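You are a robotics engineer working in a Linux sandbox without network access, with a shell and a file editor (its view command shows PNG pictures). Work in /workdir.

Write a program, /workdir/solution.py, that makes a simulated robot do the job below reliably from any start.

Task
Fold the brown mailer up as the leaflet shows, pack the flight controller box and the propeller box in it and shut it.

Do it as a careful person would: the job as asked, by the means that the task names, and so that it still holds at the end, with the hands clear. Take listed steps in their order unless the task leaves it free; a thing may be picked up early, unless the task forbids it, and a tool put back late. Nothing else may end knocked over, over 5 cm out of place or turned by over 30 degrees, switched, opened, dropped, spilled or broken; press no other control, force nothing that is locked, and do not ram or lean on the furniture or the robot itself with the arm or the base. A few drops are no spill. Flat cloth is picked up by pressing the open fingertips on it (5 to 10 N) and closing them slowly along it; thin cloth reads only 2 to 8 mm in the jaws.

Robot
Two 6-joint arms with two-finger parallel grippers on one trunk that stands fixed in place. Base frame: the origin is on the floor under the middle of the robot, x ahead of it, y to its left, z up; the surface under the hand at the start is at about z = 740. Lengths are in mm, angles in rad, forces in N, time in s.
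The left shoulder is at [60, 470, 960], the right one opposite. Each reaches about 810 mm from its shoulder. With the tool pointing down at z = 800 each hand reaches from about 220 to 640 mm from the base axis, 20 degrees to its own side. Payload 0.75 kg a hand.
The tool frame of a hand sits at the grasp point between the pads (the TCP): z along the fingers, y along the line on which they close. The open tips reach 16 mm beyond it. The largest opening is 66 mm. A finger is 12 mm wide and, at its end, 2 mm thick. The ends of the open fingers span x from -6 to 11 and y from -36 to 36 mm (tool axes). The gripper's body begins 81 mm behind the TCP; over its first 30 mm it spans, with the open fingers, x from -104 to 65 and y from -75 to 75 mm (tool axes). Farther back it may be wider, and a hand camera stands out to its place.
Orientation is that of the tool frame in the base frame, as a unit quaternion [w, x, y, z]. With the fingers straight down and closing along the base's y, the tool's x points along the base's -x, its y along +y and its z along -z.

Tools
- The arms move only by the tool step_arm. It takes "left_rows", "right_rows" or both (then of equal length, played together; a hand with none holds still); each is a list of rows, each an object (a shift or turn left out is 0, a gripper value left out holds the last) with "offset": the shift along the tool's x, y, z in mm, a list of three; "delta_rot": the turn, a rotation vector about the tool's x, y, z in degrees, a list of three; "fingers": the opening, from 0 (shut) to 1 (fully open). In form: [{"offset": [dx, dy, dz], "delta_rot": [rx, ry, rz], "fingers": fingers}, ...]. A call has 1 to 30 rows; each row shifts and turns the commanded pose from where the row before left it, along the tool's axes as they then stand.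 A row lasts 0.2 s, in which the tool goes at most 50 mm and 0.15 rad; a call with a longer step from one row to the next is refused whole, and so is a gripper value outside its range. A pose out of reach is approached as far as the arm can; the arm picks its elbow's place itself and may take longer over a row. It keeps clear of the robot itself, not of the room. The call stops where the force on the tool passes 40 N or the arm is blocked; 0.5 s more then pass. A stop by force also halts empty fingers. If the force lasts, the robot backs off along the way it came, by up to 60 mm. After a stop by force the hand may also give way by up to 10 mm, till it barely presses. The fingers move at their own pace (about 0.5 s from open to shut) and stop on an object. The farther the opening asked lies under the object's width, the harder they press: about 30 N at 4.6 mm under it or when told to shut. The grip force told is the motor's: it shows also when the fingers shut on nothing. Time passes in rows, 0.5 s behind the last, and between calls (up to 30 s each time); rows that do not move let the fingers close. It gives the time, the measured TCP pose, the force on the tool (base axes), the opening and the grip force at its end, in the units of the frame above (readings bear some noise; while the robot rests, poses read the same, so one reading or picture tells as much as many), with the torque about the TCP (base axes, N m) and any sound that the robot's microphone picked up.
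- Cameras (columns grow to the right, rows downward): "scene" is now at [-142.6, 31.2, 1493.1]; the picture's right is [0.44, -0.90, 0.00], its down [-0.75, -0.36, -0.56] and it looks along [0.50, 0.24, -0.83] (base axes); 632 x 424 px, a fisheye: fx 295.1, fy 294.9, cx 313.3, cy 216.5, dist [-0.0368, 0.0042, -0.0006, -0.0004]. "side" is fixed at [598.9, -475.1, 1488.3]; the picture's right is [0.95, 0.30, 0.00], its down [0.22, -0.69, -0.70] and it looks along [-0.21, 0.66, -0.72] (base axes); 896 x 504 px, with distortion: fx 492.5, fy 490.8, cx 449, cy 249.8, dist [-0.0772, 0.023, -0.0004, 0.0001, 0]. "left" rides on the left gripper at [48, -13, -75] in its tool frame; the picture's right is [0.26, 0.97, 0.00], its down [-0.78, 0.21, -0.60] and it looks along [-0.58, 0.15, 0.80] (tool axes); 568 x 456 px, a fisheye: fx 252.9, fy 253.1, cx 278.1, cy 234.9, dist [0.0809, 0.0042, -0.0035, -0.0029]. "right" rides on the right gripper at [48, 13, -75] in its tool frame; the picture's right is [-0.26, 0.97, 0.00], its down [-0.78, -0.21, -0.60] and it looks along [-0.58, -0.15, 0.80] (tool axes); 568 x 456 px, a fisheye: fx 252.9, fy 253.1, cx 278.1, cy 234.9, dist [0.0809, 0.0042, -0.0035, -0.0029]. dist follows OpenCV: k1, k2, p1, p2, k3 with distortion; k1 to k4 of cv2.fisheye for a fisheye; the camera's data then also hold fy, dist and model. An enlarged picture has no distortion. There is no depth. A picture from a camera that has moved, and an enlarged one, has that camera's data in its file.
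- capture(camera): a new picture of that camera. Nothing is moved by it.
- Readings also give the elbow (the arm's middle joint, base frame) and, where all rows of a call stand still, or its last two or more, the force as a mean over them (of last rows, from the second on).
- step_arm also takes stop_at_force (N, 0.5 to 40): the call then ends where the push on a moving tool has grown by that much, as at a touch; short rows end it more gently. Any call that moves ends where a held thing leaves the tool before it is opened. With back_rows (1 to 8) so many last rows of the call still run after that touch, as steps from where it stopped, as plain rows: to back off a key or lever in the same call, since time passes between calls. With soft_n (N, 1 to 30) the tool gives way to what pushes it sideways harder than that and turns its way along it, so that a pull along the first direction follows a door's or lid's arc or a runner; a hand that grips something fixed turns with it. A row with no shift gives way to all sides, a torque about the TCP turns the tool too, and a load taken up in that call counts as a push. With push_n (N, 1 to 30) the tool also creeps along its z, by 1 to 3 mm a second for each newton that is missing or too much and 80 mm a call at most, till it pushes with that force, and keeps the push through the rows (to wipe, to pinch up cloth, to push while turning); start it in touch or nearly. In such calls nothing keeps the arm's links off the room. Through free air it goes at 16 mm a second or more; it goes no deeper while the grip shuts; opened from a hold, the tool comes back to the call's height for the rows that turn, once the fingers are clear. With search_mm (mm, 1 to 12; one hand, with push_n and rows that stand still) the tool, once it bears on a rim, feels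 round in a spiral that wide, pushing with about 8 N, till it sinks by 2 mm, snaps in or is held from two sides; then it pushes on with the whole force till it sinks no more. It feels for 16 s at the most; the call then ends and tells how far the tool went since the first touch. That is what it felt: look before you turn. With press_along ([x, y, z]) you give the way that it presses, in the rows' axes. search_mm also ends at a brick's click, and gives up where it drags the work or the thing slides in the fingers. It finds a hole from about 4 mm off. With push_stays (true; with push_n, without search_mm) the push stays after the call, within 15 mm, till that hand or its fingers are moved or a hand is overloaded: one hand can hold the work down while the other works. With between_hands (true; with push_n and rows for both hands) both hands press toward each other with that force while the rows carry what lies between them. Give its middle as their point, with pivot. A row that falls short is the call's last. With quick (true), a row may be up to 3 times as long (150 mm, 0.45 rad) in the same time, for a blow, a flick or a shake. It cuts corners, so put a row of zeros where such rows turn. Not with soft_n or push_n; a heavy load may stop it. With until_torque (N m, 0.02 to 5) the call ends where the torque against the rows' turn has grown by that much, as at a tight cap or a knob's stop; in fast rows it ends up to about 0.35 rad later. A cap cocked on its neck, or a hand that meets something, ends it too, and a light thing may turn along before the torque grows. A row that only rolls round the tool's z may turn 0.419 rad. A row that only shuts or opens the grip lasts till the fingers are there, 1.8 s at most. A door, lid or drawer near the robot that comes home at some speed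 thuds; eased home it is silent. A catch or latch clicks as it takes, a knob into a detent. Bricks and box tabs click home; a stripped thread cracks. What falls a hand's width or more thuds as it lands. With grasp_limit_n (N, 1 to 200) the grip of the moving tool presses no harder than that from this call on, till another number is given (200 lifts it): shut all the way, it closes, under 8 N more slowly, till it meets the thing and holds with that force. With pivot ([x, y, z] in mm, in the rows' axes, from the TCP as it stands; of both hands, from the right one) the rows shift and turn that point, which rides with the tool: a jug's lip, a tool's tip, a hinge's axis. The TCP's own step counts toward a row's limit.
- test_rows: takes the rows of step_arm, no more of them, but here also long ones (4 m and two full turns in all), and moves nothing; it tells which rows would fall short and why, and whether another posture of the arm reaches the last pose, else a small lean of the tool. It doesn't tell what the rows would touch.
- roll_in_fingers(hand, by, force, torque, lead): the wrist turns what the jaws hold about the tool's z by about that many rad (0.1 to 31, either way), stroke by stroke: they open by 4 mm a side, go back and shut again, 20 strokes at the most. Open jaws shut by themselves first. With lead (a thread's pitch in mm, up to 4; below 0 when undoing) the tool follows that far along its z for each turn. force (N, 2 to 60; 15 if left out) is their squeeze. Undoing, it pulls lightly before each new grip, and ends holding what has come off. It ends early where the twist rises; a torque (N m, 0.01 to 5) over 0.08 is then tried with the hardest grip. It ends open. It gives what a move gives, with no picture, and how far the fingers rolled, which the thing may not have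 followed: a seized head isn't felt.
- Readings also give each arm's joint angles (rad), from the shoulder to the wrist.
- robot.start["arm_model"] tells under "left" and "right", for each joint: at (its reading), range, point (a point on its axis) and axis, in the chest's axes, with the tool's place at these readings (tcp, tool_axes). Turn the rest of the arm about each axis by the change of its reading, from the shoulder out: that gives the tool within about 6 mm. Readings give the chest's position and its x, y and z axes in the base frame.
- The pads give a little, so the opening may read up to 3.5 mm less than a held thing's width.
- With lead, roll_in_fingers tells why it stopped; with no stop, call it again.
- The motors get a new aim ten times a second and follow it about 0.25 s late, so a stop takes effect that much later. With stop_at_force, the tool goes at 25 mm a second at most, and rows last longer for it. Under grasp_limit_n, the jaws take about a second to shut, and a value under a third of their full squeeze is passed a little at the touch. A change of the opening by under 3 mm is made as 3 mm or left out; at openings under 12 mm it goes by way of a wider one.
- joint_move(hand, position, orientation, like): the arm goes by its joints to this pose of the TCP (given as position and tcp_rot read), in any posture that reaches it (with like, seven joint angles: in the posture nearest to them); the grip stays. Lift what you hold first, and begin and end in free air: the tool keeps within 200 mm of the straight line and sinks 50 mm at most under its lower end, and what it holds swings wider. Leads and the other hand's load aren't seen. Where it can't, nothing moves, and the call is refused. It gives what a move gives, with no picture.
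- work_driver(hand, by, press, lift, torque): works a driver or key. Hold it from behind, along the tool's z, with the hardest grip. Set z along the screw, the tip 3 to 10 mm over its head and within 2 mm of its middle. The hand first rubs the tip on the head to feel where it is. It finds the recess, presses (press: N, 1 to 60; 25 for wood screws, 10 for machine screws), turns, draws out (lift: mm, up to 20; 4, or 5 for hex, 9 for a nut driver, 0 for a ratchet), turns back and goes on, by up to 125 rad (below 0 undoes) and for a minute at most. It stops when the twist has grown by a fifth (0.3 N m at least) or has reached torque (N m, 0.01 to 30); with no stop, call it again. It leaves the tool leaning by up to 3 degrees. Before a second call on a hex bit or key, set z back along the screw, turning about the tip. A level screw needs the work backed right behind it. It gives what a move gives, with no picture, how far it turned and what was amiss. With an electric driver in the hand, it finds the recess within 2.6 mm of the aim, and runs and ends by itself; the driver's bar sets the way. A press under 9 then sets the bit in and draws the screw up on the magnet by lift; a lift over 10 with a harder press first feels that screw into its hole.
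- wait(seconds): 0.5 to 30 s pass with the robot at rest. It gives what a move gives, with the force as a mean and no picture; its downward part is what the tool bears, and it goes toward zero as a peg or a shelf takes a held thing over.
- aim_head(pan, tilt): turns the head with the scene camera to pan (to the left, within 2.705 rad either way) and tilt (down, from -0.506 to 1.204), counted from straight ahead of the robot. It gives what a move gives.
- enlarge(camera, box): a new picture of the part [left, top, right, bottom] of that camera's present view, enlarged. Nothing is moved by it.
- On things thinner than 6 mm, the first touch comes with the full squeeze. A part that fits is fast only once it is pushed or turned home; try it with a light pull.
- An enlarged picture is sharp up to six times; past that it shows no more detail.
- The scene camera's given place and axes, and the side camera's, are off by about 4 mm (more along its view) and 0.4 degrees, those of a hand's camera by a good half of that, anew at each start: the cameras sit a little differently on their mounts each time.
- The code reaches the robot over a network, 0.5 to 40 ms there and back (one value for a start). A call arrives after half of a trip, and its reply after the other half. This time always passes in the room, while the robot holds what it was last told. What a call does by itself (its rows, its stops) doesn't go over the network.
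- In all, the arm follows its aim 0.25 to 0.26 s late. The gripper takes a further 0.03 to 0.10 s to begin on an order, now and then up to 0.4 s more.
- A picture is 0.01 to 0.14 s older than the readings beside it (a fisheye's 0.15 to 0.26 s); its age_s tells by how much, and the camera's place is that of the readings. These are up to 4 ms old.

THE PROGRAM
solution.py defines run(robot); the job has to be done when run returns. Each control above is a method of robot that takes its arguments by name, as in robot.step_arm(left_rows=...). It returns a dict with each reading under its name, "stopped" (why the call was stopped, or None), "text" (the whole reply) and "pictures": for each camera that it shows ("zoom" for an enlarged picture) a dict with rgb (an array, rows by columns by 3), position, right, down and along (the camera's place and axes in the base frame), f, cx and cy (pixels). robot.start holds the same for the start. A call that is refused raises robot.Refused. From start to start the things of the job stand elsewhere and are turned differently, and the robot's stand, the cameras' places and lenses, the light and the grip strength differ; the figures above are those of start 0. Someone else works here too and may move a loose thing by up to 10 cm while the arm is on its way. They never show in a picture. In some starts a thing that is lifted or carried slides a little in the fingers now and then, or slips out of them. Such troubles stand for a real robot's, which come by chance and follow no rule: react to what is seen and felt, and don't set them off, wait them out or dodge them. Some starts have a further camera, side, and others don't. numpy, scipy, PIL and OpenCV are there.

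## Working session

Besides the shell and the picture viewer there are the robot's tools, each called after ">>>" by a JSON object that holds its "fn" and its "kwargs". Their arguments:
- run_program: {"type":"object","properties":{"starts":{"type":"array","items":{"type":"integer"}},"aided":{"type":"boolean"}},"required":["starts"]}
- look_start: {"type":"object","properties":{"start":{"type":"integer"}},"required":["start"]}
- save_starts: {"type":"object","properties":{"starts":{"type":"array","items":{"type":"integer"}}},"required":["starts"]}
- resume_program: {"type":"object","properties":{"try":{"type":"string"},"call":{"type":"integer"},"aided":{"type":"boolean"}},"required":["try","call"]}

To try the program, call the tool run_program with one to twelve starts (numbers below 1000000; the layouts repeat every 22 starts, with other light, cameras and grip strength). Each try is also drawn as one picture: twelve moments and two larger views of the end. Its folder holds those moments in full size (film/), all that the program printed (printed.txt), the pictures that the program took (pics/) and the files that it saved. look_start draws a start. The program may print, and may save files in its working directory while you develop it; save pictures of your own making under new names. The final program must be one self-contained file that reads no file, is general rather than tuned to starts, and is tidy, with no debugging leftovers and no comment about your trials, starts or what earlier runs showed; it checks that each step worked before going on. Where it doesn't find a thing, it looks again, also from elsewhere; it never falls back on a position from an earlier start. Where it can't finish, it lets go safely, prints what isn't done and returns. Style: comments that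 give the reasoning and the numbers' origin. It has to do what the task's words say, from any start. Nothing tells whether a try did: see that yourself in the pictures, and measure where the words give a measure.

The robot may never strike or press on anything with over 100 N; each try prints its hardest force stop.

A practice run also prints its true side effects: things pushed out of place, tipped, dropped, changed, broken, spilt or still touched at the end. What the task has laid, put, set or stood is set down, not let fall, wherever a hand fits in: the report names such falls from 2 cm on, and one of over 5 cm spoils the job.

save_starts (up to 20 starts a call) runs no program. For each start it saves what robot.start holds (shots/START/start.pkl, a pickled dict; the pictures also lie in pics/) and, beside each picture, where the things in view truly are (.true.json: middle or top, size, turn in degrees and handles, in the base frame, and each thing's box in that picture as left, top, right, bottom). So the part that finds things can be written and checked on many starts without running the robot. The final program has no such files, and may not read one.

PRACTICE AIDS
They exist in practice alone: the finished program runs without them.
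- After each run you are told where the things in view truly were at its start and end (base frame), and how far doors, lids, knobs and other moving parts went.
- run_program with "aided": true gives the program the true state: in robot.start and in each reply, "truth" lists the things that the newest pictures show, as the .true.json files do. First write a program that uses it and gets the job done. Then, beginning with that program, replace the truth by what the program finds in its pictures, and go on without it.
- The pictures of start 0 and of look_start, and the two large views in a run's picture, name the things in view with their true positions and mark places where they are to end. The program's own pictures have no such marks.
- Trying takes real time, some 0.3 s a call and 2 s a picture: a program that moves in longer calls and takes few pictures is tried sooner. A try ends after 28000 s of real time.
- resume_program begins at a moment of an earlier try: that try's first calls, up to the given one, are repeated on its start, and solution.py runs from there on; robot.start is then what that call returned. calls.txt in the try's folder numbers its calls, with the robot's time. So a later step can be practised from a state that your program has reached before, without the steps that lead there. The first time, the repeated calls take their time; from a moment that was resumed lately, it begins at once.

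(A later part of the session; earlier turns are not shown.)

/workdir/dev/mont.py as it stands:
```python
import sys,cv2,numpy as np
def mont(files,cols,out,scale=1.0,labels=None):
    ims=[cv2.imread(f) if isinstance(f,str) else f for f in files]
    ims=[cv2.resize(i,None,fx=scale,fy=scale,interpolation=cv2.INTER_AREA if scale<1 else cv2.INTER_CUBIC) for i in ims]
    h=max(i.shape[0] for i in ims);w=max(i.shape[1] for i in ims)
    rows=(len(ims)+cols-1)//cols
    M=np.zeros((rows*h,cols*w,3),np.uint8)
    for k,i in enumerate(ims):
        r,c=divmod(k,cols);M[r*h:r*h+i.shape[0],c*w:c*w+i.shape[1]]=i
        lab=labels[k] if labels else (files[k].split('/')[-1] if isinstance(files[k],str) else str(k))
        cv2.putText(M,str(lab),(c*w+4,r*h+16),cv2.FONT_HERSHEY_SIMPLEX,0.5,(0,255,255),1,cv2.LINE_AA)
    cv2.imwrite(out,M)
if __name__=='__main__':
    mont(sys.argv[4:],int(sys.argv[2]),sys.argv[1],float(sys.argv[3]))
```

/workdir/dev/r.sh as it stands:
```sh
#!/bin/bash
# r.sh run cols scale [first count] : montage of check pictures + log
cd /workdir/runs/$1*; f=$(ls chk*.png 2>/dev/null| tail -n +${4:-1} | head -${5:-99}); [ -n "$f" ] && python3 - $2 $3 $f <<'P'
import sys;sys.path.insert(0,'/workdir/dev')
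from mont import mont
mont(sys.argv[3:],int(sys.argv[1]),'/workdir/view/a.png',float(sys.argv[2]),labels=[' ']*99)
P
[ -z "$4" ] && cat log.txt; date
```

```bash
cd /workdir; cat runs/048_start20/log.txt | cut -c1-230; ls runs/048_start20 | head -100
```

```text
calibrate 0.81 [405.7 250.5 740. ] -167.25 [-10.8   2.9  -7.4  12.6  23.2  33.8] [-11.7   1.4   1.9  38.3 -15.3  13.8]
== stage survey call 32 t51 real 67
-- flight controller box False 0
box flig 0.83 [ 350. -109.  740.] 214
look 0.86 [405.2 250.2] -167.27  
      true M[407.0, 248.0] -168.0 
box flig 0.96 [ 352. -109.  740.] 214
pick [-0.7  0.6  5.7] 14 394.0
carry 50.4 18.2
carry 50.4 18.3
carry 50.4 18.0
down [-0.7  0.7  4.6] 50.4
-- flight controller box False 1
box flig 0.83 [ 566. -124.  740.] 179
look 0.84 [405.  250.4] -167.26  
      true M[407.0, 248.0] -168.0 
align [ -33.  -166.4    0. ] 77.26
look 0.82 [408.2 190.9] -149.27  
      true M[410.0, 188.0] -150.0 
align [ -36.2 -106.9    0. ] 59.27
look 0.85 [396.2 139.5] -129.42  
      true M[398.0, 137.0] -130.0 
align [-24.2 -55.5   0. ] 39.42
look 0.82 [385.3  97.9] -103.74  
      true M[386.0, 96.0] -104.0 
align [-13.3 -13.9   0. ] 13.74
look 0.8 [376.7  84.3] -92.14  
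      true M[378.0, 83.0] -92.0 
align [-4.7 -0.3  0. ] 2.14
-- propeller box False 0
box prop 0.77 [353. 467. 740.] 234
look 0.8 [376.6  84.3] -92.15  
      true M[378.0, 83.0] -92.0 
box prop 0.95 [354. 467. 740.] 234
pick [-1.  -1.1  5.5] 14 414.0
carry 38.6 18.2
carry 38.6 18.3
carry 38.6 18.4
down [-2.8 -0.5  4.8] 38.6
-- propeller box False 1
box prop 0.74 [398. 505. 740.] 236
-- flight controller box False 0
box flig 0.83 [ 566. -124.  740.] 179
== stage make_room call 110 t205 real 279
-- raising the back wall 0
align [-4.6 -0.3  0. ] 2.15
hold [ 71.6 145.2   2.8]
edge 0.6 [-33.5  -9.8   2.9]
look 0.75 [378.   86.4] -91.91  
      true M[379.0, 85.0] -92.0 
edge 0.47 [-0.8 -2.9  0. ]
look 0.77 [379.1  87.4] -92.69 LW=8 
      true M[380.0, 86.0] -93.0 LW=8
edge 0.55 [-1.2 -2.2 -0. ]
look 0.74 [380.2  88.7] -93.39 LW=20 
      true M[381.0, 87.0] -94.0 LW=20
hold [ 20.8 -24.9   3.7]
[in] M[380.0, 85.0, 741.0] y-95.0 t0 back=5 lid=2 LW=26  | l [ 65 184 42] e[8 4 1] F[ 3 -4 0] g66 | r [ 22 -25  4] e[ 1 -0 -0] F[-4 2 20] g0
[96] M[380.0, 85.0, 741.0] y-95.0 t0 back=93 lid=7 LW=21  | l [ 88 16 128] e[-1 -0 1] F[-2 7 -2] g66 | r [ 22 -25  4] e[ 1 -0 -0] F[-5 3 20] g0
[behind] M[380.0, 85.0, 741.0] y-95.0 t0 back=42 LBE=7 LW=21  | l [60 83 59] e[0 0 0] F[ 2 -3 2] g66 | r [ 22 -25  4] e[ 1 -0 -0] F[-5 3 20] g0
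[110] M[378.0, 85.0, 741.0] y-94.0 t0 back=110 LW=21  | l [83 14 51] e[-3 -0 -1] F[ 1 -1 1] g66 | r [ 22 -26  3] e[ 1 -1 -0] F[-2 1 21] g0
[158] M[378.0, 85.0, 741.0] y-94.0 t0 back=146 lid=-36 LBE=-26 LW=21  | l [89 -3 34] e[-3 8 9] F[-1 5 22] g66 | r [ 22 -26  3] e[ 1 -2 -0] F[-1 -0 20] g0
look 0.61 [378.3  86.1] -93.27 back=83 lid=-17 LW=22 
      true M[378.0, 85.0] -94.0 LBE=-9 LW=21 RBE=-10
== stage back call 157 t302 real 412
-- raising the front wall 0
align [-6.3 -2.1  0. ] 3.27
hold [38.9 -0.4  3.3]
edge 0.56 [-1.2 -1.8  0.6]
look 0.68 [377.9  85.8] -93.08 back=84 lid=-19 LFE=17 LW=22 
      true M[378.0, 84.0] -93.0 back=82 lid=-16 LFE=18 RBE=-10
[75] M[377.0, 83.0, 741.0] y-93.0 t0 front=77 back=81 LFE=20 LBE=-9 LW=21 RBE=-10  | l [ 81 -43 65] e[ 4 -2 -6] F[ 0 -5 -6] g66 | r [40 -0 3] e[ 1 -0 -0] F[ 0 3 21] g56
[flat] M[378.0, 83.0, 741.0] y-93.0 t0 front=3 back=81 lid=-16 RBE=-10  | l [113 -90 35] e[-1 1 1] F[ 1 -2 5] g66 | r [40 -0 3] e[ 1 -0 -0] F[-0 1 21] g56
hold [38.3 32.3  2.8]
[behind] M[378.0, 83.0, 741.0] y-93.0 t0 front=23 back=80 lid=-16 LFE=22 LBE=-9 RBE=-10  | l [ 52 -103  39] e[-1 0 -0] F[ 3 -3 2] g66 | r [38 32 3] e[-0 0 0] F[-5 3 20] g57
[110] M[379.0, 83.0, 743.0] y-94.0 t1 front=111 back=80 lid=-16 LFE=12 LBE=-9 LO=-3 LT=2 LW=21 RBE=-10  | l [ 64 -17 69] e[-0 2 2] F[ 4 -7 6] g54 | r [38 33 3] e[-0 0 1] F[ 2 1 20] g56
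[158] M[381.0, 83.0, 741.0] y-96.0 t0 front=150 back=79 lid=-16 LFE=-41 LBE=-9 RFE=-42 RBE=-10  | l [ 53 -11 28] e[-12 -15 -2] F[-1 -7 15] g30 | r [39 33 3] e[1 1 0] F[-2 3 19] g56
look 0.62 [380.4  84.3] -95.53 front=87 back=81 lid=-18 LFE=-18 LW=22 RFE=-21 
      true M[381.0, 82.0] -96.0 LFE=-17 LW=21 RFE=-20 RBE=-10
== stage front call 192 t383 real 525
== stage raise_walls call 192 t383 real 525
-- folding the left ears in 0
align [-8.4 -0.3  0. ] 5.53
hold [142.7  -2.5   2.3]
look 0.65 [377.6  81.3] -95.21 front=73 back=68 lid=-18 LFE=98 LBE=95 LW=21 RFE=-21 
      true M[379.0, 80.0] -96.0 LW=21 RFE=-20 RBE=-10
-- folding the right ears in 0
align [-5.6  2.7  0. ] 5.21
hold [141.1  -1.4   3.1]
  SHORT call 217 ["right hand out of reach, approached as far as the arm can: row 10 (row 10: the arm would meet the robot's body; short by 8.0 mm and 0.0 rad)"]
look 0.68 [377.6  83.9] -95.3 front=88 back=85 lid=-18 LFE=98 LBE=94 LW=20 RFE=91 RBE=95 
      true M[377.0, 83.0] -96.0 LFE=94 LBE=92 LW=21
== stage fold_ears call 229 t493 real 672
-- locking the left side wall 0
align [-5.6  0.1  0. ] 5.3
hold [ 42.7 -13.6   2.9]
edge 0.62 [-0.5 -2.5  0. ]
look 0.7 [376.9  82.9] -95.58 front=86 back=84 lid=-17 LFE=95 LBE=94 LI=16 LW=21 RFE=88 RBE=95 
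      true M[377.0, 81.0] -96.0 front=90 back=82 lid=-16 LFE=94 LBE=92 LT=10 LI=4 RFE=95 RBE=94
[126] M[377.0, 81.0, 741.0] y-96.0 t0 front=90 back=82 lid=-16 LBE=92 LT=22 LI=12 LW=21 RFE=95 RBE=94  | l [ 43 -1 127] e[ 0 -2 -0] F[ 3 -4 1] g66 | r [ 43 -13  3] e[ 2 -0 0] F[-3 2 14] g0
[190] M[377.0, 81.0, 741.0] y-96.0 t0 front=89 back=82 LFE=94 LBE=94 LI=20 LW=21 RFE=95 RBE=94  | l [86 -1 60] e[ 2 -2 -2] F[-0 1 4] g36 | r [ 43 -13  3] e[ 2 -0 0] F[-2 3 13] g0
[232] M[377.0, 81.0, 741.0] y-96.0 t0 front=89 back=84 LFE=94 LBE=92 LT=88 LI=60 LW=21 RFE=95 RBE=94  | l [79 3 25] e[ 4 2 -2] F[ 3 -3 3] g42 | r [ 43 -13  3] e[ 2 -0 0] F[-2 1 14] g0
[265] M[376.0, 82.0, 741.0] y-96.0 t0 front=89 back=83 LT=71 LI=103 LW=21 RFE=95 RBE=94  | l [90 0 26] e[ 1 -0 -4] F[-10  4 -5] g16 | r [ 43 -14  3] e[ 1 -1 0] F[-4 1 14] g0
[down] M[375.0, 83.0, 741.0] y-96.0 t0 front=89 back=83 LT=79 LI=101 LW=21 RFE=95 RBE=94  | l [92 -3 13] e[ 2 -3 -3] F[-3 1 11] g10 | r [ 42 -15  3] e[ 1 -2 -0] F[-3 1 14] g0
  SOUND call 260 ['heard: click, click']
[down] M[375.0, 82.0, 741.0] y-96.0 t0 front=89 back=87 LW=21 RFE=95 RBE=94  | l [91 -3 12] e[ 1 -3 -4] F[-3 5 12] g10 | r [ 43 -15  3] e[ 1 -2 -0] F[-2 1 14] g0
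look 0.77 [374.5  82.4] -95.65 front=88 back=89 lid=-17 LFE=90 LBE=90 LO=89 LT=78 LI=100 LW=20 RFE=90 RBE=92 
      true M[375.0, 81.0] -96.0 LFE=90 LBE=90 LO=90 LT=80 LI=99 LW=21 RBE=94
== stage roll_left call 265 t565 real 792
-- locking the right side wall 0
align [-2.5  1.6  0. ] 5.65
hold [ 41.4 -11.8   3.2]
edge -0.52 [-2.3 -4.  -0.1]
look 0.71 [375.5  83.2] -95.36 front=87 back=89 lid=-17 LFE=91 LBE=90 LO=89 LT=78 LI=100 LW=20 RFE=90 RBE=92 RI=16 
      true M[375.0, 82.0] -96.0 front=89 back=88 LFE=90 LBE=90 LO=90 LT=80 LI=99 RFE=95 RT=4 RI=10
[126] M[375.0, 82.0, 741.0] y-96.0 t0 front=89 back=88 lid=-16 RT=14 RI=21  | l [ 41 -12  3] e[ 0 0 -0] F[-2 0 20] g0 | r [ 43  1 125] e[-0 -0 -3] F[ 6 -2 2] g66
[190] M[375.0, 82.0, 741.0] y-96.0 t0 front=89 back=88 RFE=95 RBE=94 RO=87 RT=86 RI=25  | l [ 41 -12  3] e[ 0 0 -0] F[-1 -0 18] g0 | r [87 0 57] e[ 4 -0 -5] F[ 5 -2 4] g36
[232] M[375.0, 82.0, 741.0] y-96.0 t0 front=89 back=88 RFE=94 RBE=93 RT=99 RI=48  | l [ 41 -12  3] e[ 0 0 -0] F[-1 0 19] g0 | r [78 6 25] e[ 3 5 -1] F[ 5 -1 3] g42
  STOP call 288 stopped in row 7 (right hand): the held thing left the tool; the commanded pose is now the measured one
[265] M[373.0, 81.0, 742.0] y-97.0 t0 front=89 back=88 RT=70 RI=106  | l [ 40 -14  4] e[-1 -1 0] F[-2 1 12] g0 | r [88 2 28] e[-1 1 -2] F[-12  2 -7] g13
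  SOUND call 293 ['heard: click, click']
[down] M[372.0, 81.0, 741.0] y-97.0 t0 front=89 back=89  | l [ 39 -15  3] e[-1 -2 0] F[-2 -1 14] g0 | r [90 1 19] e[-0 1 3] F[-3 3 11] g10
look 0.72 [372.1  84.1] -96.72 front=88 back=90 lid=-17 LFE=91 LBE=90 LO=90 LT=76 LI=100 LW=21 RFE=95 RBE=92 RO=89 RT=79 RI=101 
      true M[372.0, 83.0] -97.0 LFE=90 LBE=90 LO=90 LT=80 LI=99 LW=21 RBE=90 RO=90 RT=81 RI=98
== stage roll_right call 298 t635 real 911
== stage roll_sides call 298 t635 real 911
-- flight controller box True 0
box flig 0.83 [ 566. -124.  740.] 179
look 0.7 [372.   83.7] -96.62 front=88 back=91 lid=-17 LFE=91 LBE=90 LO=90 LT=74 LI=100 LW=20 RFE=96 RBE=93 RO=89 RT=79 RI=102 
      true M[372.0, 83.0] -97.0 LFE=90 LT=80 LW=21 RT=81
align [-0.   0.3  0. ] 6.62
look 0.76 [365.4  83.2] -94.9 front=88 back=91 lid=-17 LFE=91 LBE=90 LO=90 LT=72 LI=100 LW=21 RFE=95 RBE=92 RO=88 RT=77 RI=102 
      true M[365.0, 82.0] -95.0 LFE=90 LT=80 LW=21 RT=81
align [6.6 0.8 0. ] 4.9
box flig 0.98 [ 567. -125.  740.] 179
pick [-1.  -1.1  4.6] 14 359.0
carry 50.4 17.8
carry 50.4 17.4
carry 50.4 17.3
in hand 0.82 [ 1.1 -0.9  0. ]
carry 50.4 17.3
carry 50.4 17.3
down [-1.4 -0.6  5.9] 50.4
box flig 0.95 [363.9  54.  742.8] 175
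in tray [29.2  1.   2.8] 269.9
-- propeller box True 0
box prop 0.74 [398. 505. 740.] 236
look 0.77 [365.   83.3] -94.85 front=88 back=91 lid=-17 LFE=92 LBE=90 LO=89 LT=71 LI=101 LW=20 RFE=92 RBE=93 RO=89 RT=77 RI=105 
      true M[365.0, 82.0] -95.0 LT=80 LW=21 RO=90 RT=81
align [7.  0.7 0. ] 4.85
box prop 0.9 [398. 505. 740.] 239
pick [-1.3 -0.6  5.8] 14 419.0
carry 38.6 17.4
carry 38.6 17.9
carry 38.6 17.4
in hand 0.72 [0. 0. 0.]
carry 38.6 17.2
carry 38.6 17.4
down [-0.7  1.1  4.5] 38.6
box prop 0.97 [370.8 115.9 742.8] 175
in tray [-33.    3.    2.8] 269.85
== stage pack_both call 351 t732 real 1022
-- folding the flap and the right wing 0
align [7.  0.7 0. ] 4.85
hold [ 35.4 -10.1  20.9]
[pinched] M[365.0, 82.0, 741.0] y-95.0 t0 front=89 back=89 lid=-16  | l [ 36 -10 21] e[ 0 0 -0] F[-2 0 18] g0 | r [ 55 101 209] e[-0 3 -1] F[-0 1 0] g2
[135] M[365.0, 82.0, 741.0] y-95.0 t0 front=89 back=89 lid=-15 flap=133  | l [ 36 -10 20] e[ 0 -0 -1] F[-1 1 18] g0 | r [ 54 50 150] e[-1 0 0] F[ 5 -3 3] g2
[flap] M[365.0, 82.0, 741.0] y-95.0 t0 front=90 back=90 lid=-15  | l [ 36 -10 20] e[ 1 -0 -1] F[-0 -1 18] g0 | r [194 11 225] e[0 0 0] F[-2 2 -3] g36
look 0.66 [364.6  83.1] -94.55 front=87 back=92 lid=-19 flap=69 LFE=92 LBE=90 LO=89 LT=71 LI=101 LW=22 RFE=92 RBE=92 RO=89 RT=75 RI=105 
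      true M[365.0, 82.0] -95.0 front=90 back=90 lid=-15 LFE=90 LBE=90 LO=90 LT=80 LI=100 RFE=90 RO=90 RT=81 RI=98
[w50] M[365.0, 82.0, 741.0] y-95.0 t0 front=90 back=91 RW=41  | l [ 37 -10 20] e[ 1 -0 -1] F[-1 -1 18] g0 | r [110 57 117] e[-1 3 1] F[-2 6 -3] g48
[w140] M[368.0, 84.0, 741.0] y-93.0 t0 front=90 back=91 flap=70 RW=37  | l [39 -8 21] e[ 3 2 -0] F[ 0 0 18] g0 | r [ 67 82 125] e[ 9 18 2] F[ 7 -2 3] g30
[w172] M[368.0, 84.0, 741.0] y-93.0 t0 front=90 back=91 lid=-4 flap=70 RW=37  | l [39 -8 21] e[ 3 2 -0] F[ 1 -0 18] g0 | r [ 53 77 123] e[ 4 11 1] F[ 4 -0 2] g0
[wing] M[367.0, 84.0, 741.0] y-94.0 t0 front=90 back=91 lid=3 LW=21  | l [38 -9 21] e[ 2 1 -0] F[ 0 0 18] g0 | r [214 67 117] e[0 0 0] F[-3 4 -3] g50
look 0.77 [366.6  85.2] -93.39 front=88 back=92 flap=67 LFE=92 LBE=90 LO=89 LT=69 LI=101 LW=22 RFE=93 RBE=92 RO=89 RT=75 RI=108 RW=39 
      true M[367.0, 84.0] -94.0 LFE=90 LBE=90 LO=90 LT=80 LI=100 LW=21 RO=90 RT=81 RW=37
-- folding the flap and the right wing 1
align [ 5.4 -1.2  0. ] 3.39
hold [35.7 -9.2 21. ]
[w50] M[367.0, 84.0, 741.0] y-94.0 t0 front=90 back=91 RW=37  | l [36 -9 21] e[-0 -0 -0] F[-2 1 17] g0 | r [105 30 114] e[-6 -5 3] F[-3 5 -3] g48
[w140] M[367.0, 84.0, 741.0] y-94.0 t0 front=90 back=91 flap=70 RW=34  | l [36 -9 21] e[ 0 -0 -0] F[-2 0 17] g0 | r [ 58 48 125] e[-0 4 3] F[ 3 -1 1] g33
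[w172] M[367.0, 84.0, 741.0] y-94.0 t0 front=90 back=91 lid=4 flap=70 RW=9  | l [36 -9 21] e[ 0 -0 -0] F[-2 0 18] g0 | r [ 50 51 125] e[0 6 4] F[ 3 -0 1] g2
[wing] M[367.0, 84.0, 741.0] y-94.0 t0 front=90 back=91 lid=3 LW=21 RW=23  | l [36 -9 21] e[ 0 -0 -0] F[-1 0 18] g0 | r [214 47 118] e[0 0 0] F[-3 3 -3] g52
look 0.72 [366.7  85.3] -93.4 front=88 back=91 flap=67 LFE=92 LBE=90 LO=90 LT=68 LI=101 LW=23 RFE=92 RBE=92 RO=89 RT=73 RI=108 RW=25 
      true M[367.0, 84.0] -94.0 LFE=90 LBE=90 LO=90 LT=80 LI=100 LW=21 RO=90 RT=81 RW=23
-- folding the flap and the right wing 2
align [ 5.3 -1.3  0. ] 3.4
hold [35.4 -8.9 20.8]
[w50] M[367.0, 84.0, 741.0] y-94.0 t0 front=90 back=91 RW=61  | l [36 -9 21] e[ 0 0 -0] F[-2 0 18] g0 | r [107 33 113] e[-4 -3 2] F[-1 5 -3] g48
[w140] M[367.0, 84.0, 741.0] y-94.0 t0 front=90 back=90 lid=-4 flap=70 RW=128  | l [36 -9 21] e[ 0 -0 -0] F[-1 1 18] g0 | r [ 59 48 124] e[1 5 2] F[ 6 -4 2] g37
[w172] M[367.0, 84.0, 741.0] y-94.0 t0 front=90 back=90 lid=3 flap=70 RW=172  | l [36 -9 21] e[ 0 -0 -0] F[-2 1 18] g0 | r [ 51 53 124] e[2 8 2] F[ 4 -3 2] g7
[wing] M[367.0, 84.0, 741.0] y-94.0 t0 front=90 back=90 lid=-2 LW=21  | l [36 -9 21] e[ 1 -0 -0] F[-2 2 18] g0 | r [214 48 118] e[0 0 0] F[-2 3 -3] g50
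look 0.79 [366.6  85.1] -93.3 front=88 back=90 flap=67 LFE=93 LBE=90 LO=90 LT=66 LI=101 LW=22 RFE=92 RBE=92 RO=89 RT=72 RI=110 RW=94 
      true M[367.0, 84.0] -94.0 LFE=90 LBE=90 LO=90 LT=80 LI=100 LW=21 RO=90 RT=81 RW=96
-- folding the flap and the left wing 0
align [ 5.4 -1.1  0. ] 3.3
hold [ 28.9 -10.   21. ]
[w50] M[368.0, 85.0, 741.0] y-94.0 t0 front=90 back=91 LW=55  | l [110 38 113] e[-1 -3 0] F[ 1 5 -2] g48 | r [ 29 -10 21] e[-0 -0 -0] F[-3 2 17] g0
[w140] M[368.0, 85.0, 741.0] y-94.0 t0 front=90 back=90 lid=-4 flap=70 LW=131  | l [ 62 50 122] e[ 4 1 -0] F[ 2 -5 2] g30 | r [ 29 -10 21] e[-0 -0 -0] F[-3 1 18] g0
[w172] M[368.0, 85.0, 741.0] y-94.0 t0 front=90 back=90 flap=70 LW=172  | l [ 54 55 122] e[ 5 5 -1] F[ 3 -1 -0] g6 | r [ 29 -10 21] e[-0 -0 -0] F[-1 1 17] g0
[wing] M[368.0, 85.0, 741.0] y-94.0 t0 front=90 back=90 lid=-2 RW=96  | l [215 49 117] e[0 0 0] F[-1 -3 2] g50 | r [ 29 -11 21] e[ 0 -1 -0] F[-1 1 18] g0
look 0.76 [367.3  86.4] -93.32 front=88 back=90 flap=67 LFE=93 LBE=90 LO=90 LT=65 LI=101 LW=99 RFE=91 RBE=91 RO=89 RT=70 RI=112 RW=93 
      true M[368.0, 85.0] -94.0 LBE=90 LO=90 LT=80 LI=100 LW=97 RFE=90 RBE=90 RO=90 RT=81 RI=98 RW=96
== stage fold_lid_parts call 429 t897 real 1315
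-- shutting the lid 0
align [ 4.7 -2.4  0. ] 3.32
[over] M[368.0, 85.0, 741.0] y-94.0 t0 back=90 flap=70 LW=97 RW=96  | l [ 32 47 165] e[0 0 0] F[-3 8 -2] g66 | r [236 -1 120] e[ 0 -0 0] F[-2 3 -2] g0
[45] M[365.0, 85.0, 741.0] y-93.0 t0 front=90 back=91 lid=37 flap=120 LW=95 RW=95  | l [ 28 -12 121] e[-2 3 6] F[-2 3 2] g38 | r [237 -1 121] e[ 1 -0 1] F[-2 2 -1] g0
[70] M[366.0, 84.0, 741.0] y-93.0 t0 front=90 back=91 lid=67 flap=122 LW=95 RW=95  | l [ 27 -29 81] e[-3 -0 4] F[-0 0 4] g36 | r [237 -1 121] e[ 1 -0 1] F[-1 2 -1] g0
[opened] M[374.0, 81.0, 741.0] y-99.0 t0 front=89 back=91 lid=77 flap=100 LW=95 RW=95  | l [233  1 121] e[0 0 0] F[-0 0 0] g48 | r [ 54 -18 88] e[-1 -4 -3] F[0 2 2] g0
look 0.79 [372.9  82.1] -98.56 front=88 back=91 lid=97 flap=82 LFE=93 LBE=90 LO=90 LT=64 LI=101 LW=99 RFE=97 RBE=97 RO=90 RT=68 RI=111 RW=93 
      true M[374.0, 81.0] -99.0 LFE=90 LO=90 LT=80 LI=100 LW=95 RBE=90 RO=90 RT=81 RI=98
[end] M[374.0, 81.0, 741.0] y-99.0 t0  
== stage shut call 451 t960 real 1403
calls.txt
chk000.png
chk001.png
chk002.png
chk003.png
chk004.png
chk005.png
chk006.png
chk007.png
chk008.png
chk009.png
chk010.png
chk011.png
chk012.png
chk013.png
chk014.png
chk015.png
chk016.png
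chk017.png
chk018.png
chk019.png
chk020.png
chk021.png
chk022.png
chk023.png
chk024.png
chk025.png
chk026.png
chk027.png
chk028.png
chk029.png
chk030.png
chk031.png
chk032.png
chk033.png
chk034.png
chk035.png
chk036.png
chk037.png
chk038.png
chk039.png
chk040.png
chk041.png
chk042.png
chk043.png
chk044.png
chk045.png
chk046.png
chk047.png
chk048.png
chk049.png
chk050.png
film
film.png
log.txt
obs0142.pkl
obs0144.pkl
obs0147.pkl
obs0149.pkl
obs0152.pkl
obs0172.pkl
obs0176.pkl
obs0182.pkl
obs0184.pkl
obs0187.pkl
obs0245.pkl
obs0249.pkl
obs0251.pkl
obs0253.pkl
obs0256.pkl
obs0261.pkl
obs0281.pkl
obs0285.pkl
obs0287.pkl
obs0291.pkl
obs0294.pkl
obs0359.pkl
obs0361.pkl
obs0365.pkl
obs0369.pkl
obs0371.pkl
obs0373.pkl
obs0376.pkl
obs0385.pkl
obs0387.pkl
obs0389.pkl
obs0392.pkl
obs0401.pkl
obs0403.pkl
obs0405.pkl
obs0408.pkl
obs0419.pkl
obs0421.pkl
obs0423.pkl
obs0426.pkl
obs0433.pkl
obs0436.pkl
obs0438.pkl
obs0443.pkl
obs0451.pkl
```

```bash
cd /workdir; dev/r.sh 048_start20 5 0.75 2 25; cat runs/048_start5/log.txt | sed -n '/stage pack_both/,$p' | cut -c1-200
```

```text
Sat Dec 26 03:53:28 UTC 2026
== stage pack_both call 427 t864 real 1241
-- folding the flap and the right wing 0
align [-1.4 -2.7  0. ] 4.33
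hold [ 34.2 -11.5  21.7]
[pinched] M[373.0, 87.0, 741.0] y-94.0 t0 front=89 back=89 lid=-17  | l [ 35 -12 22] e[ 1 -1 -0] F[-2 2 16] g0 | r [ 57 104 209] e[2 3 0] F[ 7 -5 1] g2
[135] M[375.0, 88.0, 741.0] y-93.0 t0 front=89 back=89 lid=-15 flap=133  | l [ 36 -12 22] e[ 2 -0 -0] F[-0 2 16] g0 | r [ 56 54 150] e[1 2 1] F[ 4 -3 4] g2
[flap] M[375.0, 88.0, 741.0] y-93.0 t0 front=89 back=90 lid=-16  | l [ 36 -12 22] e[ 2 -1 -0] F[-1 1 18] g0 | r [194 14 227] e[0 0 0] F[-3 2 -2] g36
look 0.66 [374.7  88.4] -93.09 front=88 back=92 lid=-20 flap=68 LFE=92 LBE=90 LO=89 LT=72 LI=101 LW=23 RFE=93 RBE=92 RO=89 RT=71 RI=105 
      true M[375.0, 88.0] -93.0 front=89 back=90 lid=-16 LFE=90 LBE=90 LO=90 LT=80 LI=99 RFE=90 RO=90 RT=82 RI=98
[w50] M[375.0, 88.0, 741.0] y-93.0 t0 front=90 back=91 RW=42  | l [ 34 -13 22] e[ 2 -1 -0] F[-0 1 16] g0 | r [111 57 117] e[-0 3 2] F[-1 7 -3] g48
[w140] M[375.0, 89.0, 741.0] y-93.0 t0 front=90 back=91 lid=5 flap=69 RW=20  | l [ 35 -13 22] e[ 2 -1 -0] F[ 0 -0 17] g0 | r [ 63 76 124] e[ 5 10 2] F[ 4 -4 2] g30
[w172] M[375.0, 89.0, 741.0] y-93.0 t0 front=90 back=91 lid=3 flap=69 RW=20  | l [ 35 -13 22] e[ 2 -1 -0] F[-0 -0 17] g0 | r [ 51 74 122] e[2 7 0] F[ 2 -4 2] g0
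[wing] M[374.0, 88.0, 741.0] y-94.0 t0 front=90 back=91 lid=3 LW=22 RW=20  | l [ 34 -14 22] e[ 2 -2 -0] F[ 0 0 18] g0 | r [215 67 118] e[0 0 0] F[-2 4 -3] g50
look 0.78 [374.3  88.4] -93.51 front=88 back=92 flap=67 LFE=92 LBE=90 LO=89 LT=70 LI=101 LW=23 RFE=92 RBE=92 RO=89 RT=68 RI=106 RW=22 
      true M[374.0, 88.0] -94.0 LO=90 LT=80 LI=99 LW=22 RO=90 RT=82 RW=20
-- folding the flap and the right wing 1
align [-2.3 -4.4  0. ] 3.51
hold [35.3 -6.4 21.8]
[w50] M[374.0, 88.0, 741.0] y-94.0 t0 front=90 back=91 RW=57  | l [36 -7 22] e[ 0 -0 -0] F[-1 1 17] g0 | r [108 37 112] e[-3 1 1] F[-1 5 -2] g49
[w140] M[374.0, 88.0, 741.0] y-94.0 t0 front=90 back=90 lid=-3 flap=69 RW=136  | l [36 -7 21] e[ 1 -1 -0] F[-1 1 18] g0 | r [ 59 50 122] e[1 6 1] F[ 4 -3 0] g28
[w172] M[374.0, 88.0, 741.0] y-94.0 t0 front=90 back=90 lid=2 flap=69 RW=172  | l [36 -7 21] e[ 1 -1 -0] F[-1 1 17] g0 | r [ 52 54 123] e[3 9 1] F[ 5 -2 1] g6
[wing] M[374.0, 88.0, 741.0] y-94.0 t0 front=90 back=90 LW=22  | l [36 -7 21] e[ 1 -1 -0] F[-0 1 18] g0 | r [215 47 119] e[0 0 0] F[-2 4 -3] g50
look 0.75 [373.9  88.5] -93.46 front=88 back=91 flap=66 LFE=93 LBE=90 LO=90 LT=69 LI=101 LW=23 RFE=92 RBE=92 RO=89 RT=67 RI=107 RW=94 
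      true M[374.0, 88.0] -94.0 LO=90 LT=80 LI=99 LW=22 RO=90 RT=82 RW=97
-- folding the flap and the left wing 0
align [-1.9 -4.5  0. ] 3.46
hold [ 27.3 -11.8  20.8]
[w50] M[374.0, 88.0, 741.0] y-94.0 t0 front=90 back=91 LW=57  | l [108 36 112] e[-3 -2 -0] F[ 1 5 -2] g49 | r [ 27 -12 21] e[ 0 -0 -0] F[-2 2 18] g0
[w140] M[374.0, 88.0, 741.0] y-94.0 t0 front=90 back=90 lid=-4 flap=69 LW=132  | l [ 60 49 122] e[ 2 2 -0] F[ 3 -4 2] g30 | r [ 28 -12 21] e[ 0 -0 -0] F[-3 1 18] g0
[w172] M[374.0, 88.0, 741.0] y-94.0 t0 front=90 back=90 flap=69 LW=172  | l [ 51 54 122] e[ 2 6 -0] F[ 2 -3 1] g6 | r [ 28 -12 21] e[ 0 -0 -0] F[-2 2 18] g0
[wing] M[374.0, 88.0, 741.0] y-94.0 t0 front=90 back=90 lid=-2 RW=97  | l [214 47 116] e[0 0 0] F[-0 -3 0] g50 | r [ 27 -12 21] e[-0 -0 -0] F[-2 1 19] g0
look 0.73 [374.3  88.7] -93.45 front=88 back=90 flap=66 LFE=93 LBE=90 LO=90 LT=68 LI=101 LW=99 RFE=92 RBE=91 RO=89 RT=66 RI=108 RW=94 
      true M[374.0, 88.0] -94.0 LT=80 LW=96 RFE=90 RBE=90 RO=90 RT=82 RI=98 RW=97
== stage fold_lid_parts call 489 t1000 real 1495
-- shutting the lid 0
align [-2.3 -4.7  0. ] 3.45
[over] M[374.0, 88.0, 741.0] y-94.0 t0 back=90 flap=69 LW=96 RW=97  | l [ 34 47 166] e[0 0 0] F[-2 9 -2] g66 | r [236 -3 121] e[0 0 0] F[-2 4 -2] g0
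[45] M[372.0, 89.0, 742.0] y-93.0 t0 front=90 back=91 lid=38 flap=121 LW=95 RW=95  | l [ 29 -13 120] e[-1 2 5] F[-3 4 1] g38 | r [235 -3 122] e[0 0 1] F[-0 2 -1] g0
[70] M[373.0, 87.0, 741.0] y-92.0 t0 front=90 back=91 lid=67 flap=124 LW=95 RW=95  | l [ 26 -28 81] e[-4 1 4] F[-1 -1 3] g36 | r [235 -3 122] e[0 0 1] F[-3 2 -0] g0
[opened] M[377.0, 88.0, 741.0] y-97.0 t0 front=89 back=91 lid=76 flap=101 LW=95 RW=95  | l [235 -1 121] e[0 0 0] F[-1 -0 0] g48 | r [ 54 -17 90] e[-1 -3 -1] F[1 0 4] g0
look 0.67 [376.9  87.7] -96.88 front=88 back=92 lid=95 flap=83 LFE=94 LBE=90 LO=90 LT=67 LI=101 LW=99 RFE=92 RBE=97 RO=91 RT=66 RI=109 RW=93 
      true M[377.0, 88.0] -97.0 LFE=90 LO=90 LT=80 LI=99 LW=95 RO=90 RT=82
[end] M[377.0, 88.0, 741.0] y-97.0 t0  
== stage shut call 511 t1064 real 1587
```

View /workdir/view/a.png

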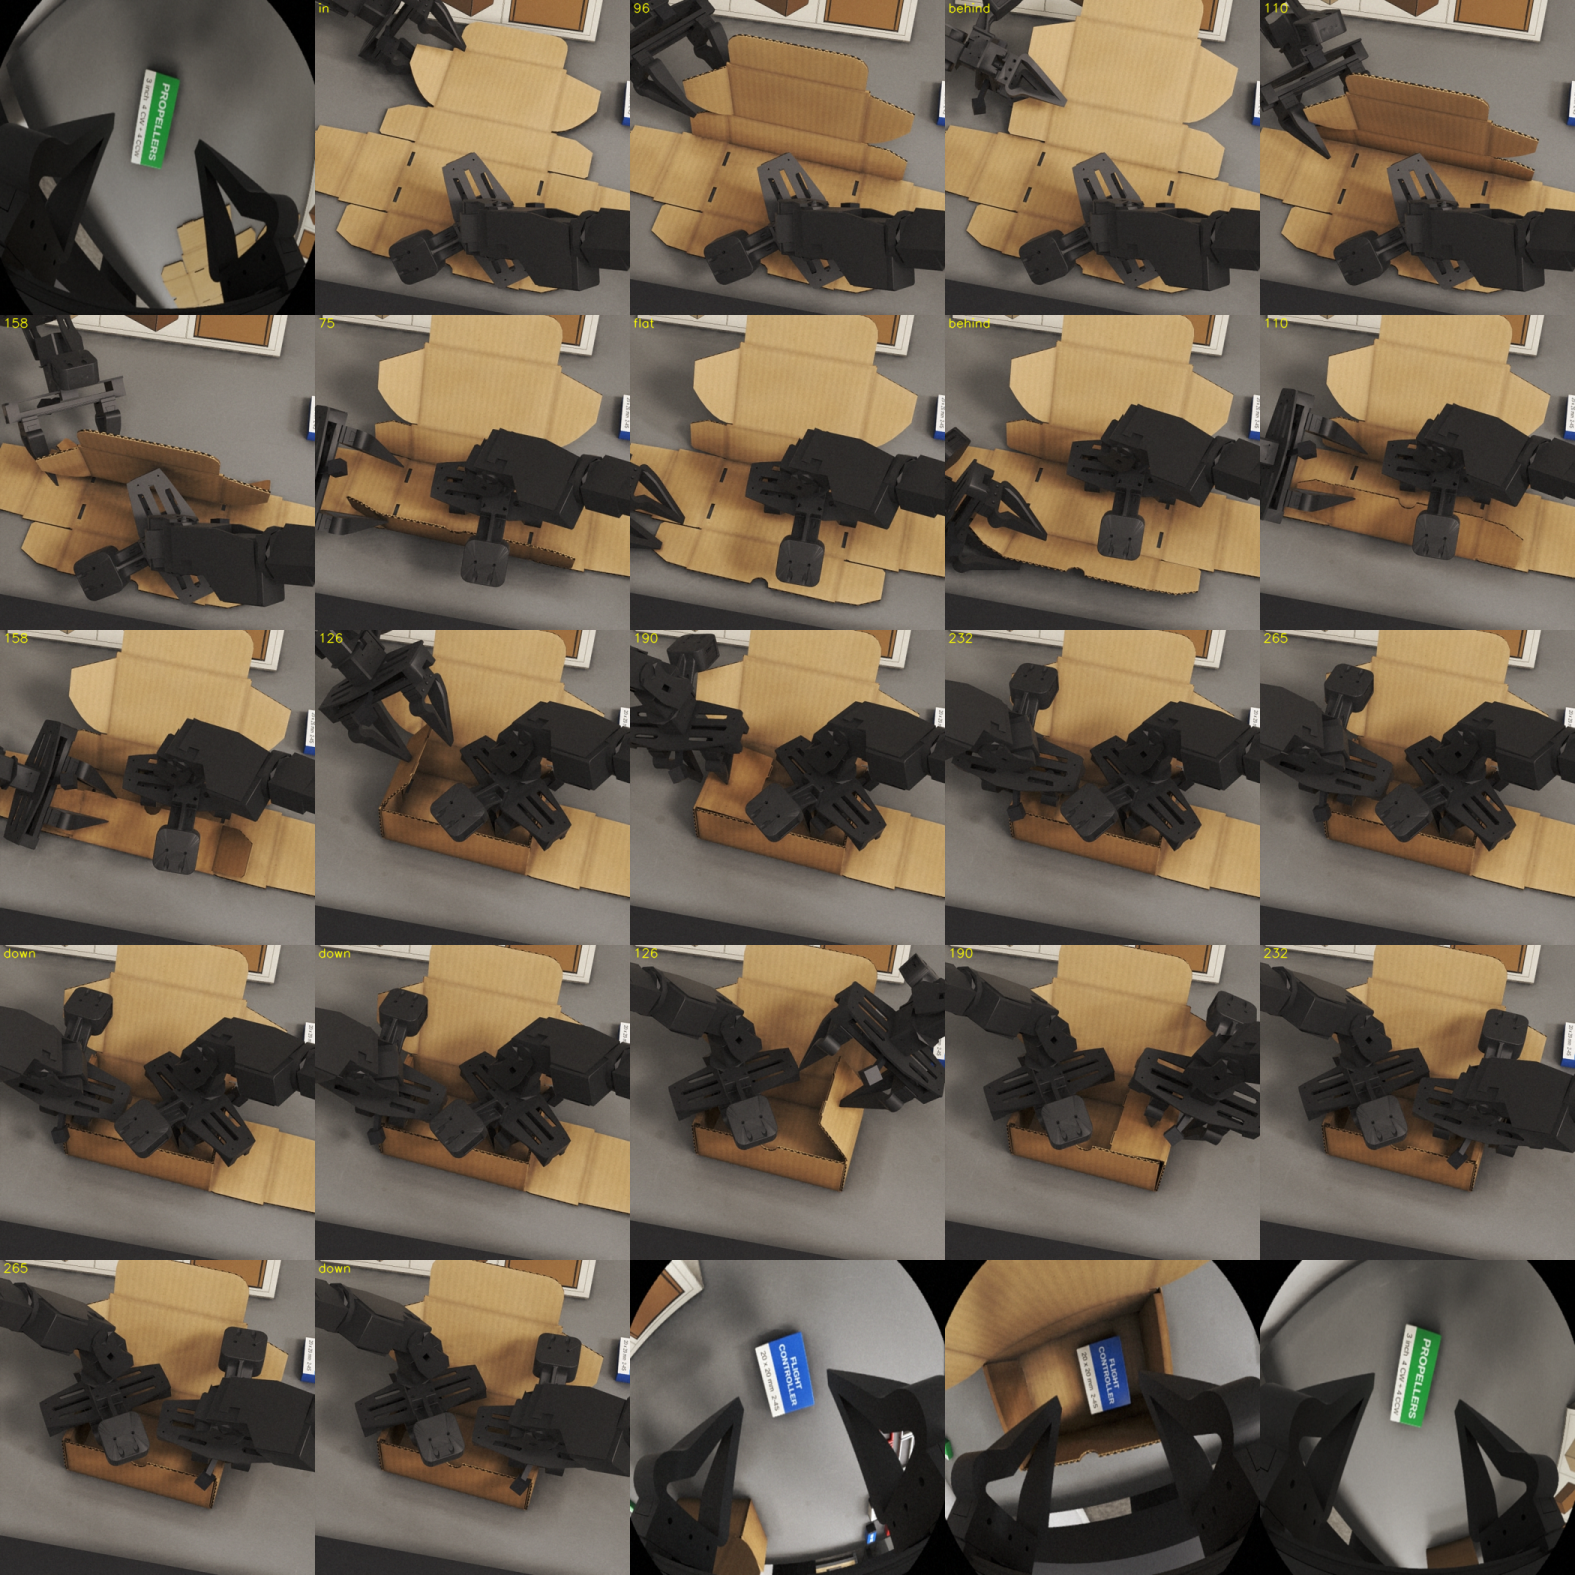

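```bash
cd /workdir; for s in 0 1 5 7 13 16 19 20; do echo "--- $s"; grep -A2 '^\[158\]' runs/048_start$s/log.txt | cut -c1-220; done; grep -h '^\[158\]\|^\[16\|^\[15' runs/03*/log.txt runs/040*/log.txt runs/041*/log.txt | grep 'back=1' | cut -c1-220
```

```text
--- 0
[158] M[366.0, 84.0, 741.0] y-91.0 t0 back=143 lid=-31 LBE=-18  | l [91 -1 35] e[-1 10 9] F[ 0 5 23] g66 | r [ 23 -25  4] e[ 1 -1 -0] F[-3 2 20] g0
look 0.69 [368.8  81.7] -91.14 back=82 lid=-14 LW=3 
      true M[366.0, 83.0] -91.0 LBE=-6 RBE=-6
--
[158] M[373.0, 80.0, 741.0] y-95.0 t0 front=150 back=78 lid=-13 LFE=-37 LBE=-6 RFE=-42 RBE=-6  | l [65 -5 27] e[ 1 -9 -3] F[ 10 -13 25] g30 | r [42 36 3] e[ 2 2 -0] F[-1 2 18] g56
look 0.68 [374.4  78.3] -94.79 front=88 back=79 lid=-14 LFE=-12 RFE=-22 
      true M[372.0, 80.0] -95.0 LFE=-12 RFE=-21 RBE=-6
--- 1
--- 5
[158] M[381.0, 93.0, 741.0] y-94.0 t0 back=147 lid=-38 LBE=-28 LW=22  | l [92 -2 34] e[-1 10 8] F[ 0 3 23] g66 | r [ 22 -25  3] e[ 1 -1 -0] F[-4 2 20] g0
look 0.69 [381.9  93.4] -94.09 back=84 lid=-18 LW=23 
      true M[381.0, 93.0] -94.0 LW=22 RBE=-12
--
[158] M[378.0, 86.0, 741.0] y-95.0 t0 front=150 back=77 lid=-17 LFE=-36 LBE=-9 RFE=-42 RBE=-12  | l [62 -9 28] e[ -3 -13 -2] F[ 9 -13 24] g30 | r [42 35 3] e[ 3 3 -0] F[-3 3 19] g56
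look 0.66 [377.   85.1] -94.5 front=88 back=78 lid=-19 LFE=-12 LW=23 RFE=-22 
      true M[378.0, 85.0] -95.0 LFE=-12 RFE=-22 RBE=-12
--- 7
[158] M[377.0, 88.0, 741.0] y-91.0 t0 back=146 lid=-38 LBE=-27 LW=21  | l [92 -2 34] e[-1 9 9] F[-1 5 23] g66 | r [ 20 -25  1] e[-0 -1 -0] F[ 1 -0 21] g0
look 0.64 [376.   94.5] -91.06 back=83 lid=-19 LW=22 
      true M[377.0, 88.0] -91.0 LBE=-8 LW=21 RBE=-11
--
[158] M[382.0, 88.0, 741.0] y-94.0 t0 front=150 back=79 lid=-18 LFE=-39 LBE=-8 RFE=-40 RBE=-11  | l [55 -9 28] e[ -9 -14 -2] F[-0 -7 16] g29 | r [42 34 2] e[ 2 1 -0] F[-3 3 20] g56
look 0.64 [377.7  93.7] -93.87 front=88 back=80 lid=-20 LFE=-16 LW=22 RFE=-20 
      true M[381.0, 87.0] -94.0 LFE=-16 RFE=-19 RBE=-11
--- 13
[158] M[367.0, 82.0, 741.0] y-91.0 t0 back=148 lid=-41 LBE=-34 LW=18  | l [91 -5 34] e[-2 7 8] F[-1 2 25] g66 | r [ 21 -25  1] e[ 0 -1 -0] F[-1 1 20] g0
look 0.65 [368.9  84.9] -91.27 back=85 lid=-20 LW=18 
      true M[367.0, 81.0] -91.0 LBE=-14 LW=17 RBE=-15
--
[158] M[374.0, 77.0, 741.0] y-96.0 t0 front=150 back=80 lid=-20 LFE=-36 LBE=-14 RFE=-40 RBE=-15  | l [65 -3 28] e[ 0 -7 -2] F[ 10 -11 24] g29 | r [44 35 1] e[ 3 1 -0] F[-4 4 20] g56
look 0.67 [373.7  79.5] -96.1 front=88 back=81 lid=-21 LFE=-14 LW=18 RFE=-22 
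      true M[373.0, 76.0] -96.0 LFE=-14 RFE=-21 RBE=-15
--- 16
[158] M[377.0, 93.0, 741.0] y-91.0 t0 back=146 lid=-38 LBE=-26 LW=16  | l [90 -5 35] e[-2 7 10] F[-2 6 20] g66 | r [ 25 -24  2] e[ 1 -1 -0] F[-4 2 18] g0
look 0.67 [377.3  90.3] -90.86 back=84 lid=-19 LW=17 
      true M[377.0, 93.0] -91.0 LBE=-11 LW=16 RBE=-11
--
[158] M[383.0, 91.0, 741.0] y-95.0 t0 front=150 back=78 lid=-18 LFE=-36 LBE=-11 RFE=-42 RBE=-11  | l [66 -1 31] e[ 1 -5 1] F[ 10 -12 26] g29 | r [41 34 2] e[ 2 3 -0] F[-1 3 18] g55
look 0.6 [382.4  87.8] -95.0 front=89 back=79 lid=-20 LFE=-13 LW=17 RFE=-23 
      true M[382.0, 90.0] -95.0 LFE=-13 RFE=-22 RBE=-11
--- 19
[158] M[352.0, 74.0, 741.0] y-97.0 t0 back=160 lid=-60 LBE=-72 LW=18 RBE=-76  | l [ 92 -10 28] e[0 1 3] F[ 3 10 24] g66 | r [ 25 -23  2] e[ 4 -1 -0] F[ 1 0 21] g0
look 0.66 [360.7  78. ] -96.06 back=92 lid=-31 LW=24 
      true M[352.0, 75.0] -96.0 LBE=-22 LW=24 RBE=-43
--
[158] M[358.0, 73.0, 741.0] y-101.0 t0 front=150 back=87 lid=-31 LFE=-37 LBE=-22 RFE=-42 RBE=-43  | l [64 -5 27] e[ -1 -10 -3] F[ 9 -14 24] g30 | r [43 36 2] e[ 2 3 -0] F[-0 1 19] g55
look 0.61 [364.8  75.7] -100.26 front=88 back=88 lid=-32 LFE=-15 LW=24 RFE=-22 
      true M[357.0, 73.0] -101.0 LFE=-15 RFE=-22 RBE=-43
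--- 20
[158] M[378.0, 85.0, 741.0] y-94.0 t0 back=146 lid=-36 LBE=-26 LW=21  | l [89 -3 34] e[-3 8 9] F[-1 5 22] g66 | r [ 22 -26  3] e[ 1 -2 -0] F[-1 -0 20] g0
look 0.61 [378.3  86.1] -93.27 back=83 lid=-17 LW=22 
      true M[378.0, 85.0] -94.0 LBE=-9 LW=21 RBE=-10
--
[158] M[381.0, 83.0, 741.0] y-96.0 t0 front=150 back=79 lid=-16 LFE=-41 LBE=-9 RFE=-42 RBE=-10  | l [ 53 -11 28] e[-12 -15 -2] F[-1 -7 15] g30 | r [39 33 3] e[1 1 0] F[-2 3 19] g56
look 0.62 [380.4  84.3] -95.53 front=87 back=81 lid=-18 LFE=-18 LW=22 RFE=-21 
      true M[381.0, 82.0] -96.0 LFE=-17 LW=21 RFE=-20 RBE=-10
[158] M[367.0, 99.0, 741.0] y-84.0 t0 LBE=-15 back=135  | l [96 -7 33] e[4 3 8] F[ 4 -1 17] g66 | r [ 72 -105  7] e[-0 -2 -0] F[ 0 0 10] g0
[158] M[353.0, 84.0, 742.0] y-85.0 t0 LBE=15 LT=2 back=101  | l [100  9 37] e[ 8 19 12] F[ 1 12 26] g66 | r [ 23 -34  5] e[ 1 -10  0] F[-3 0 22] g0
[158] M[367.0, 90.0, 742.0] y-83.0 t0 LBE=15 LT=2 back=102  | l [99 10 39] e[ 7 21 14] F[ 0 10 27] g66 | r [ 22 -34  2] e[ -1 -10  0] F[-0 -2 22] g0
[158] M[368.0, 86.0, 741.0] y-94.0 t0 back=17  | l [ 97 -17 13] e[ 5 -6 -12] F[-1 2 8] g66 | r [ 23 -26  4] e[ 1 -0 0] F[-6 2 19] g0
[158] M[375.0, 83.0, 741.0] y-97.0 t0 LFE=-36 front=150 back=19 RFE=-41  | l [66 -6 27] e[ 1 -10 -3] F[ 9 -12 23] g30 | r [27 29 3] e[ 2 6 -0] F[ 1 1 20] g0
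[158] M[376.0, 93.0, 741.0] y-92.0 t0 LBE=-28 LW=14 back=147 lid=-40  | l [90 -4 34] e[-3 8 9] F[-0 6 23] g66 | r [ 22 -25  1] e[-0 -1 0] F[-3 2 20] g0
[158] M[384.0, 92.0, 741.0] y-94.0 t0 back=13  | l [ 99 -16 14] e[ 7 -5 -11] F[ 0 -0 8] g66 | r [ 21 -23  1] e[0 0 0] F[-3 2 19] g0
[158] M[371.0, 89.0, 741.0] y-92.0 t0 LBE=-28 LW=14 back=146 lid=-37  | l [92 -3 33] e[-0 8 8] F[ 0 4 24] g66 | r [ 21 -24  4] e[ 1 -2 -0] F[-2 0 19] g0
[158] M[366.0, 80.0, 741.0] y-93.0 t0 LBE=-23 LW=21 back=145 lid=-35  | l [91 -4 34] e[-1 7 9] F[-1 6 22] g66 | r [ 25 -26  5] e[ 3 -2 -0] F[-4 2 17] g0
[158] M[378.0, 89.0, 741.0] y-93.0 t0 LBE=-28 LW=20 back=147 lid=-38  | l [91 -3 35] e[-1 9 10] F[ 0 4 23] g66 | r [ 23 -26  2] e[ 1 -1 -0] F[-1 0 20] g0
[158] M[376.0, 78.0, 741.0] y-92.0 t0 LBE=-28 LW=18 back=147 lid=-39  | l [91 -3 34] e[-1 9 9] F[ 0 4 24] g66 | r [ 25 -26  2] e[ 1 -1 -0] F[-4 1 18] g0
```

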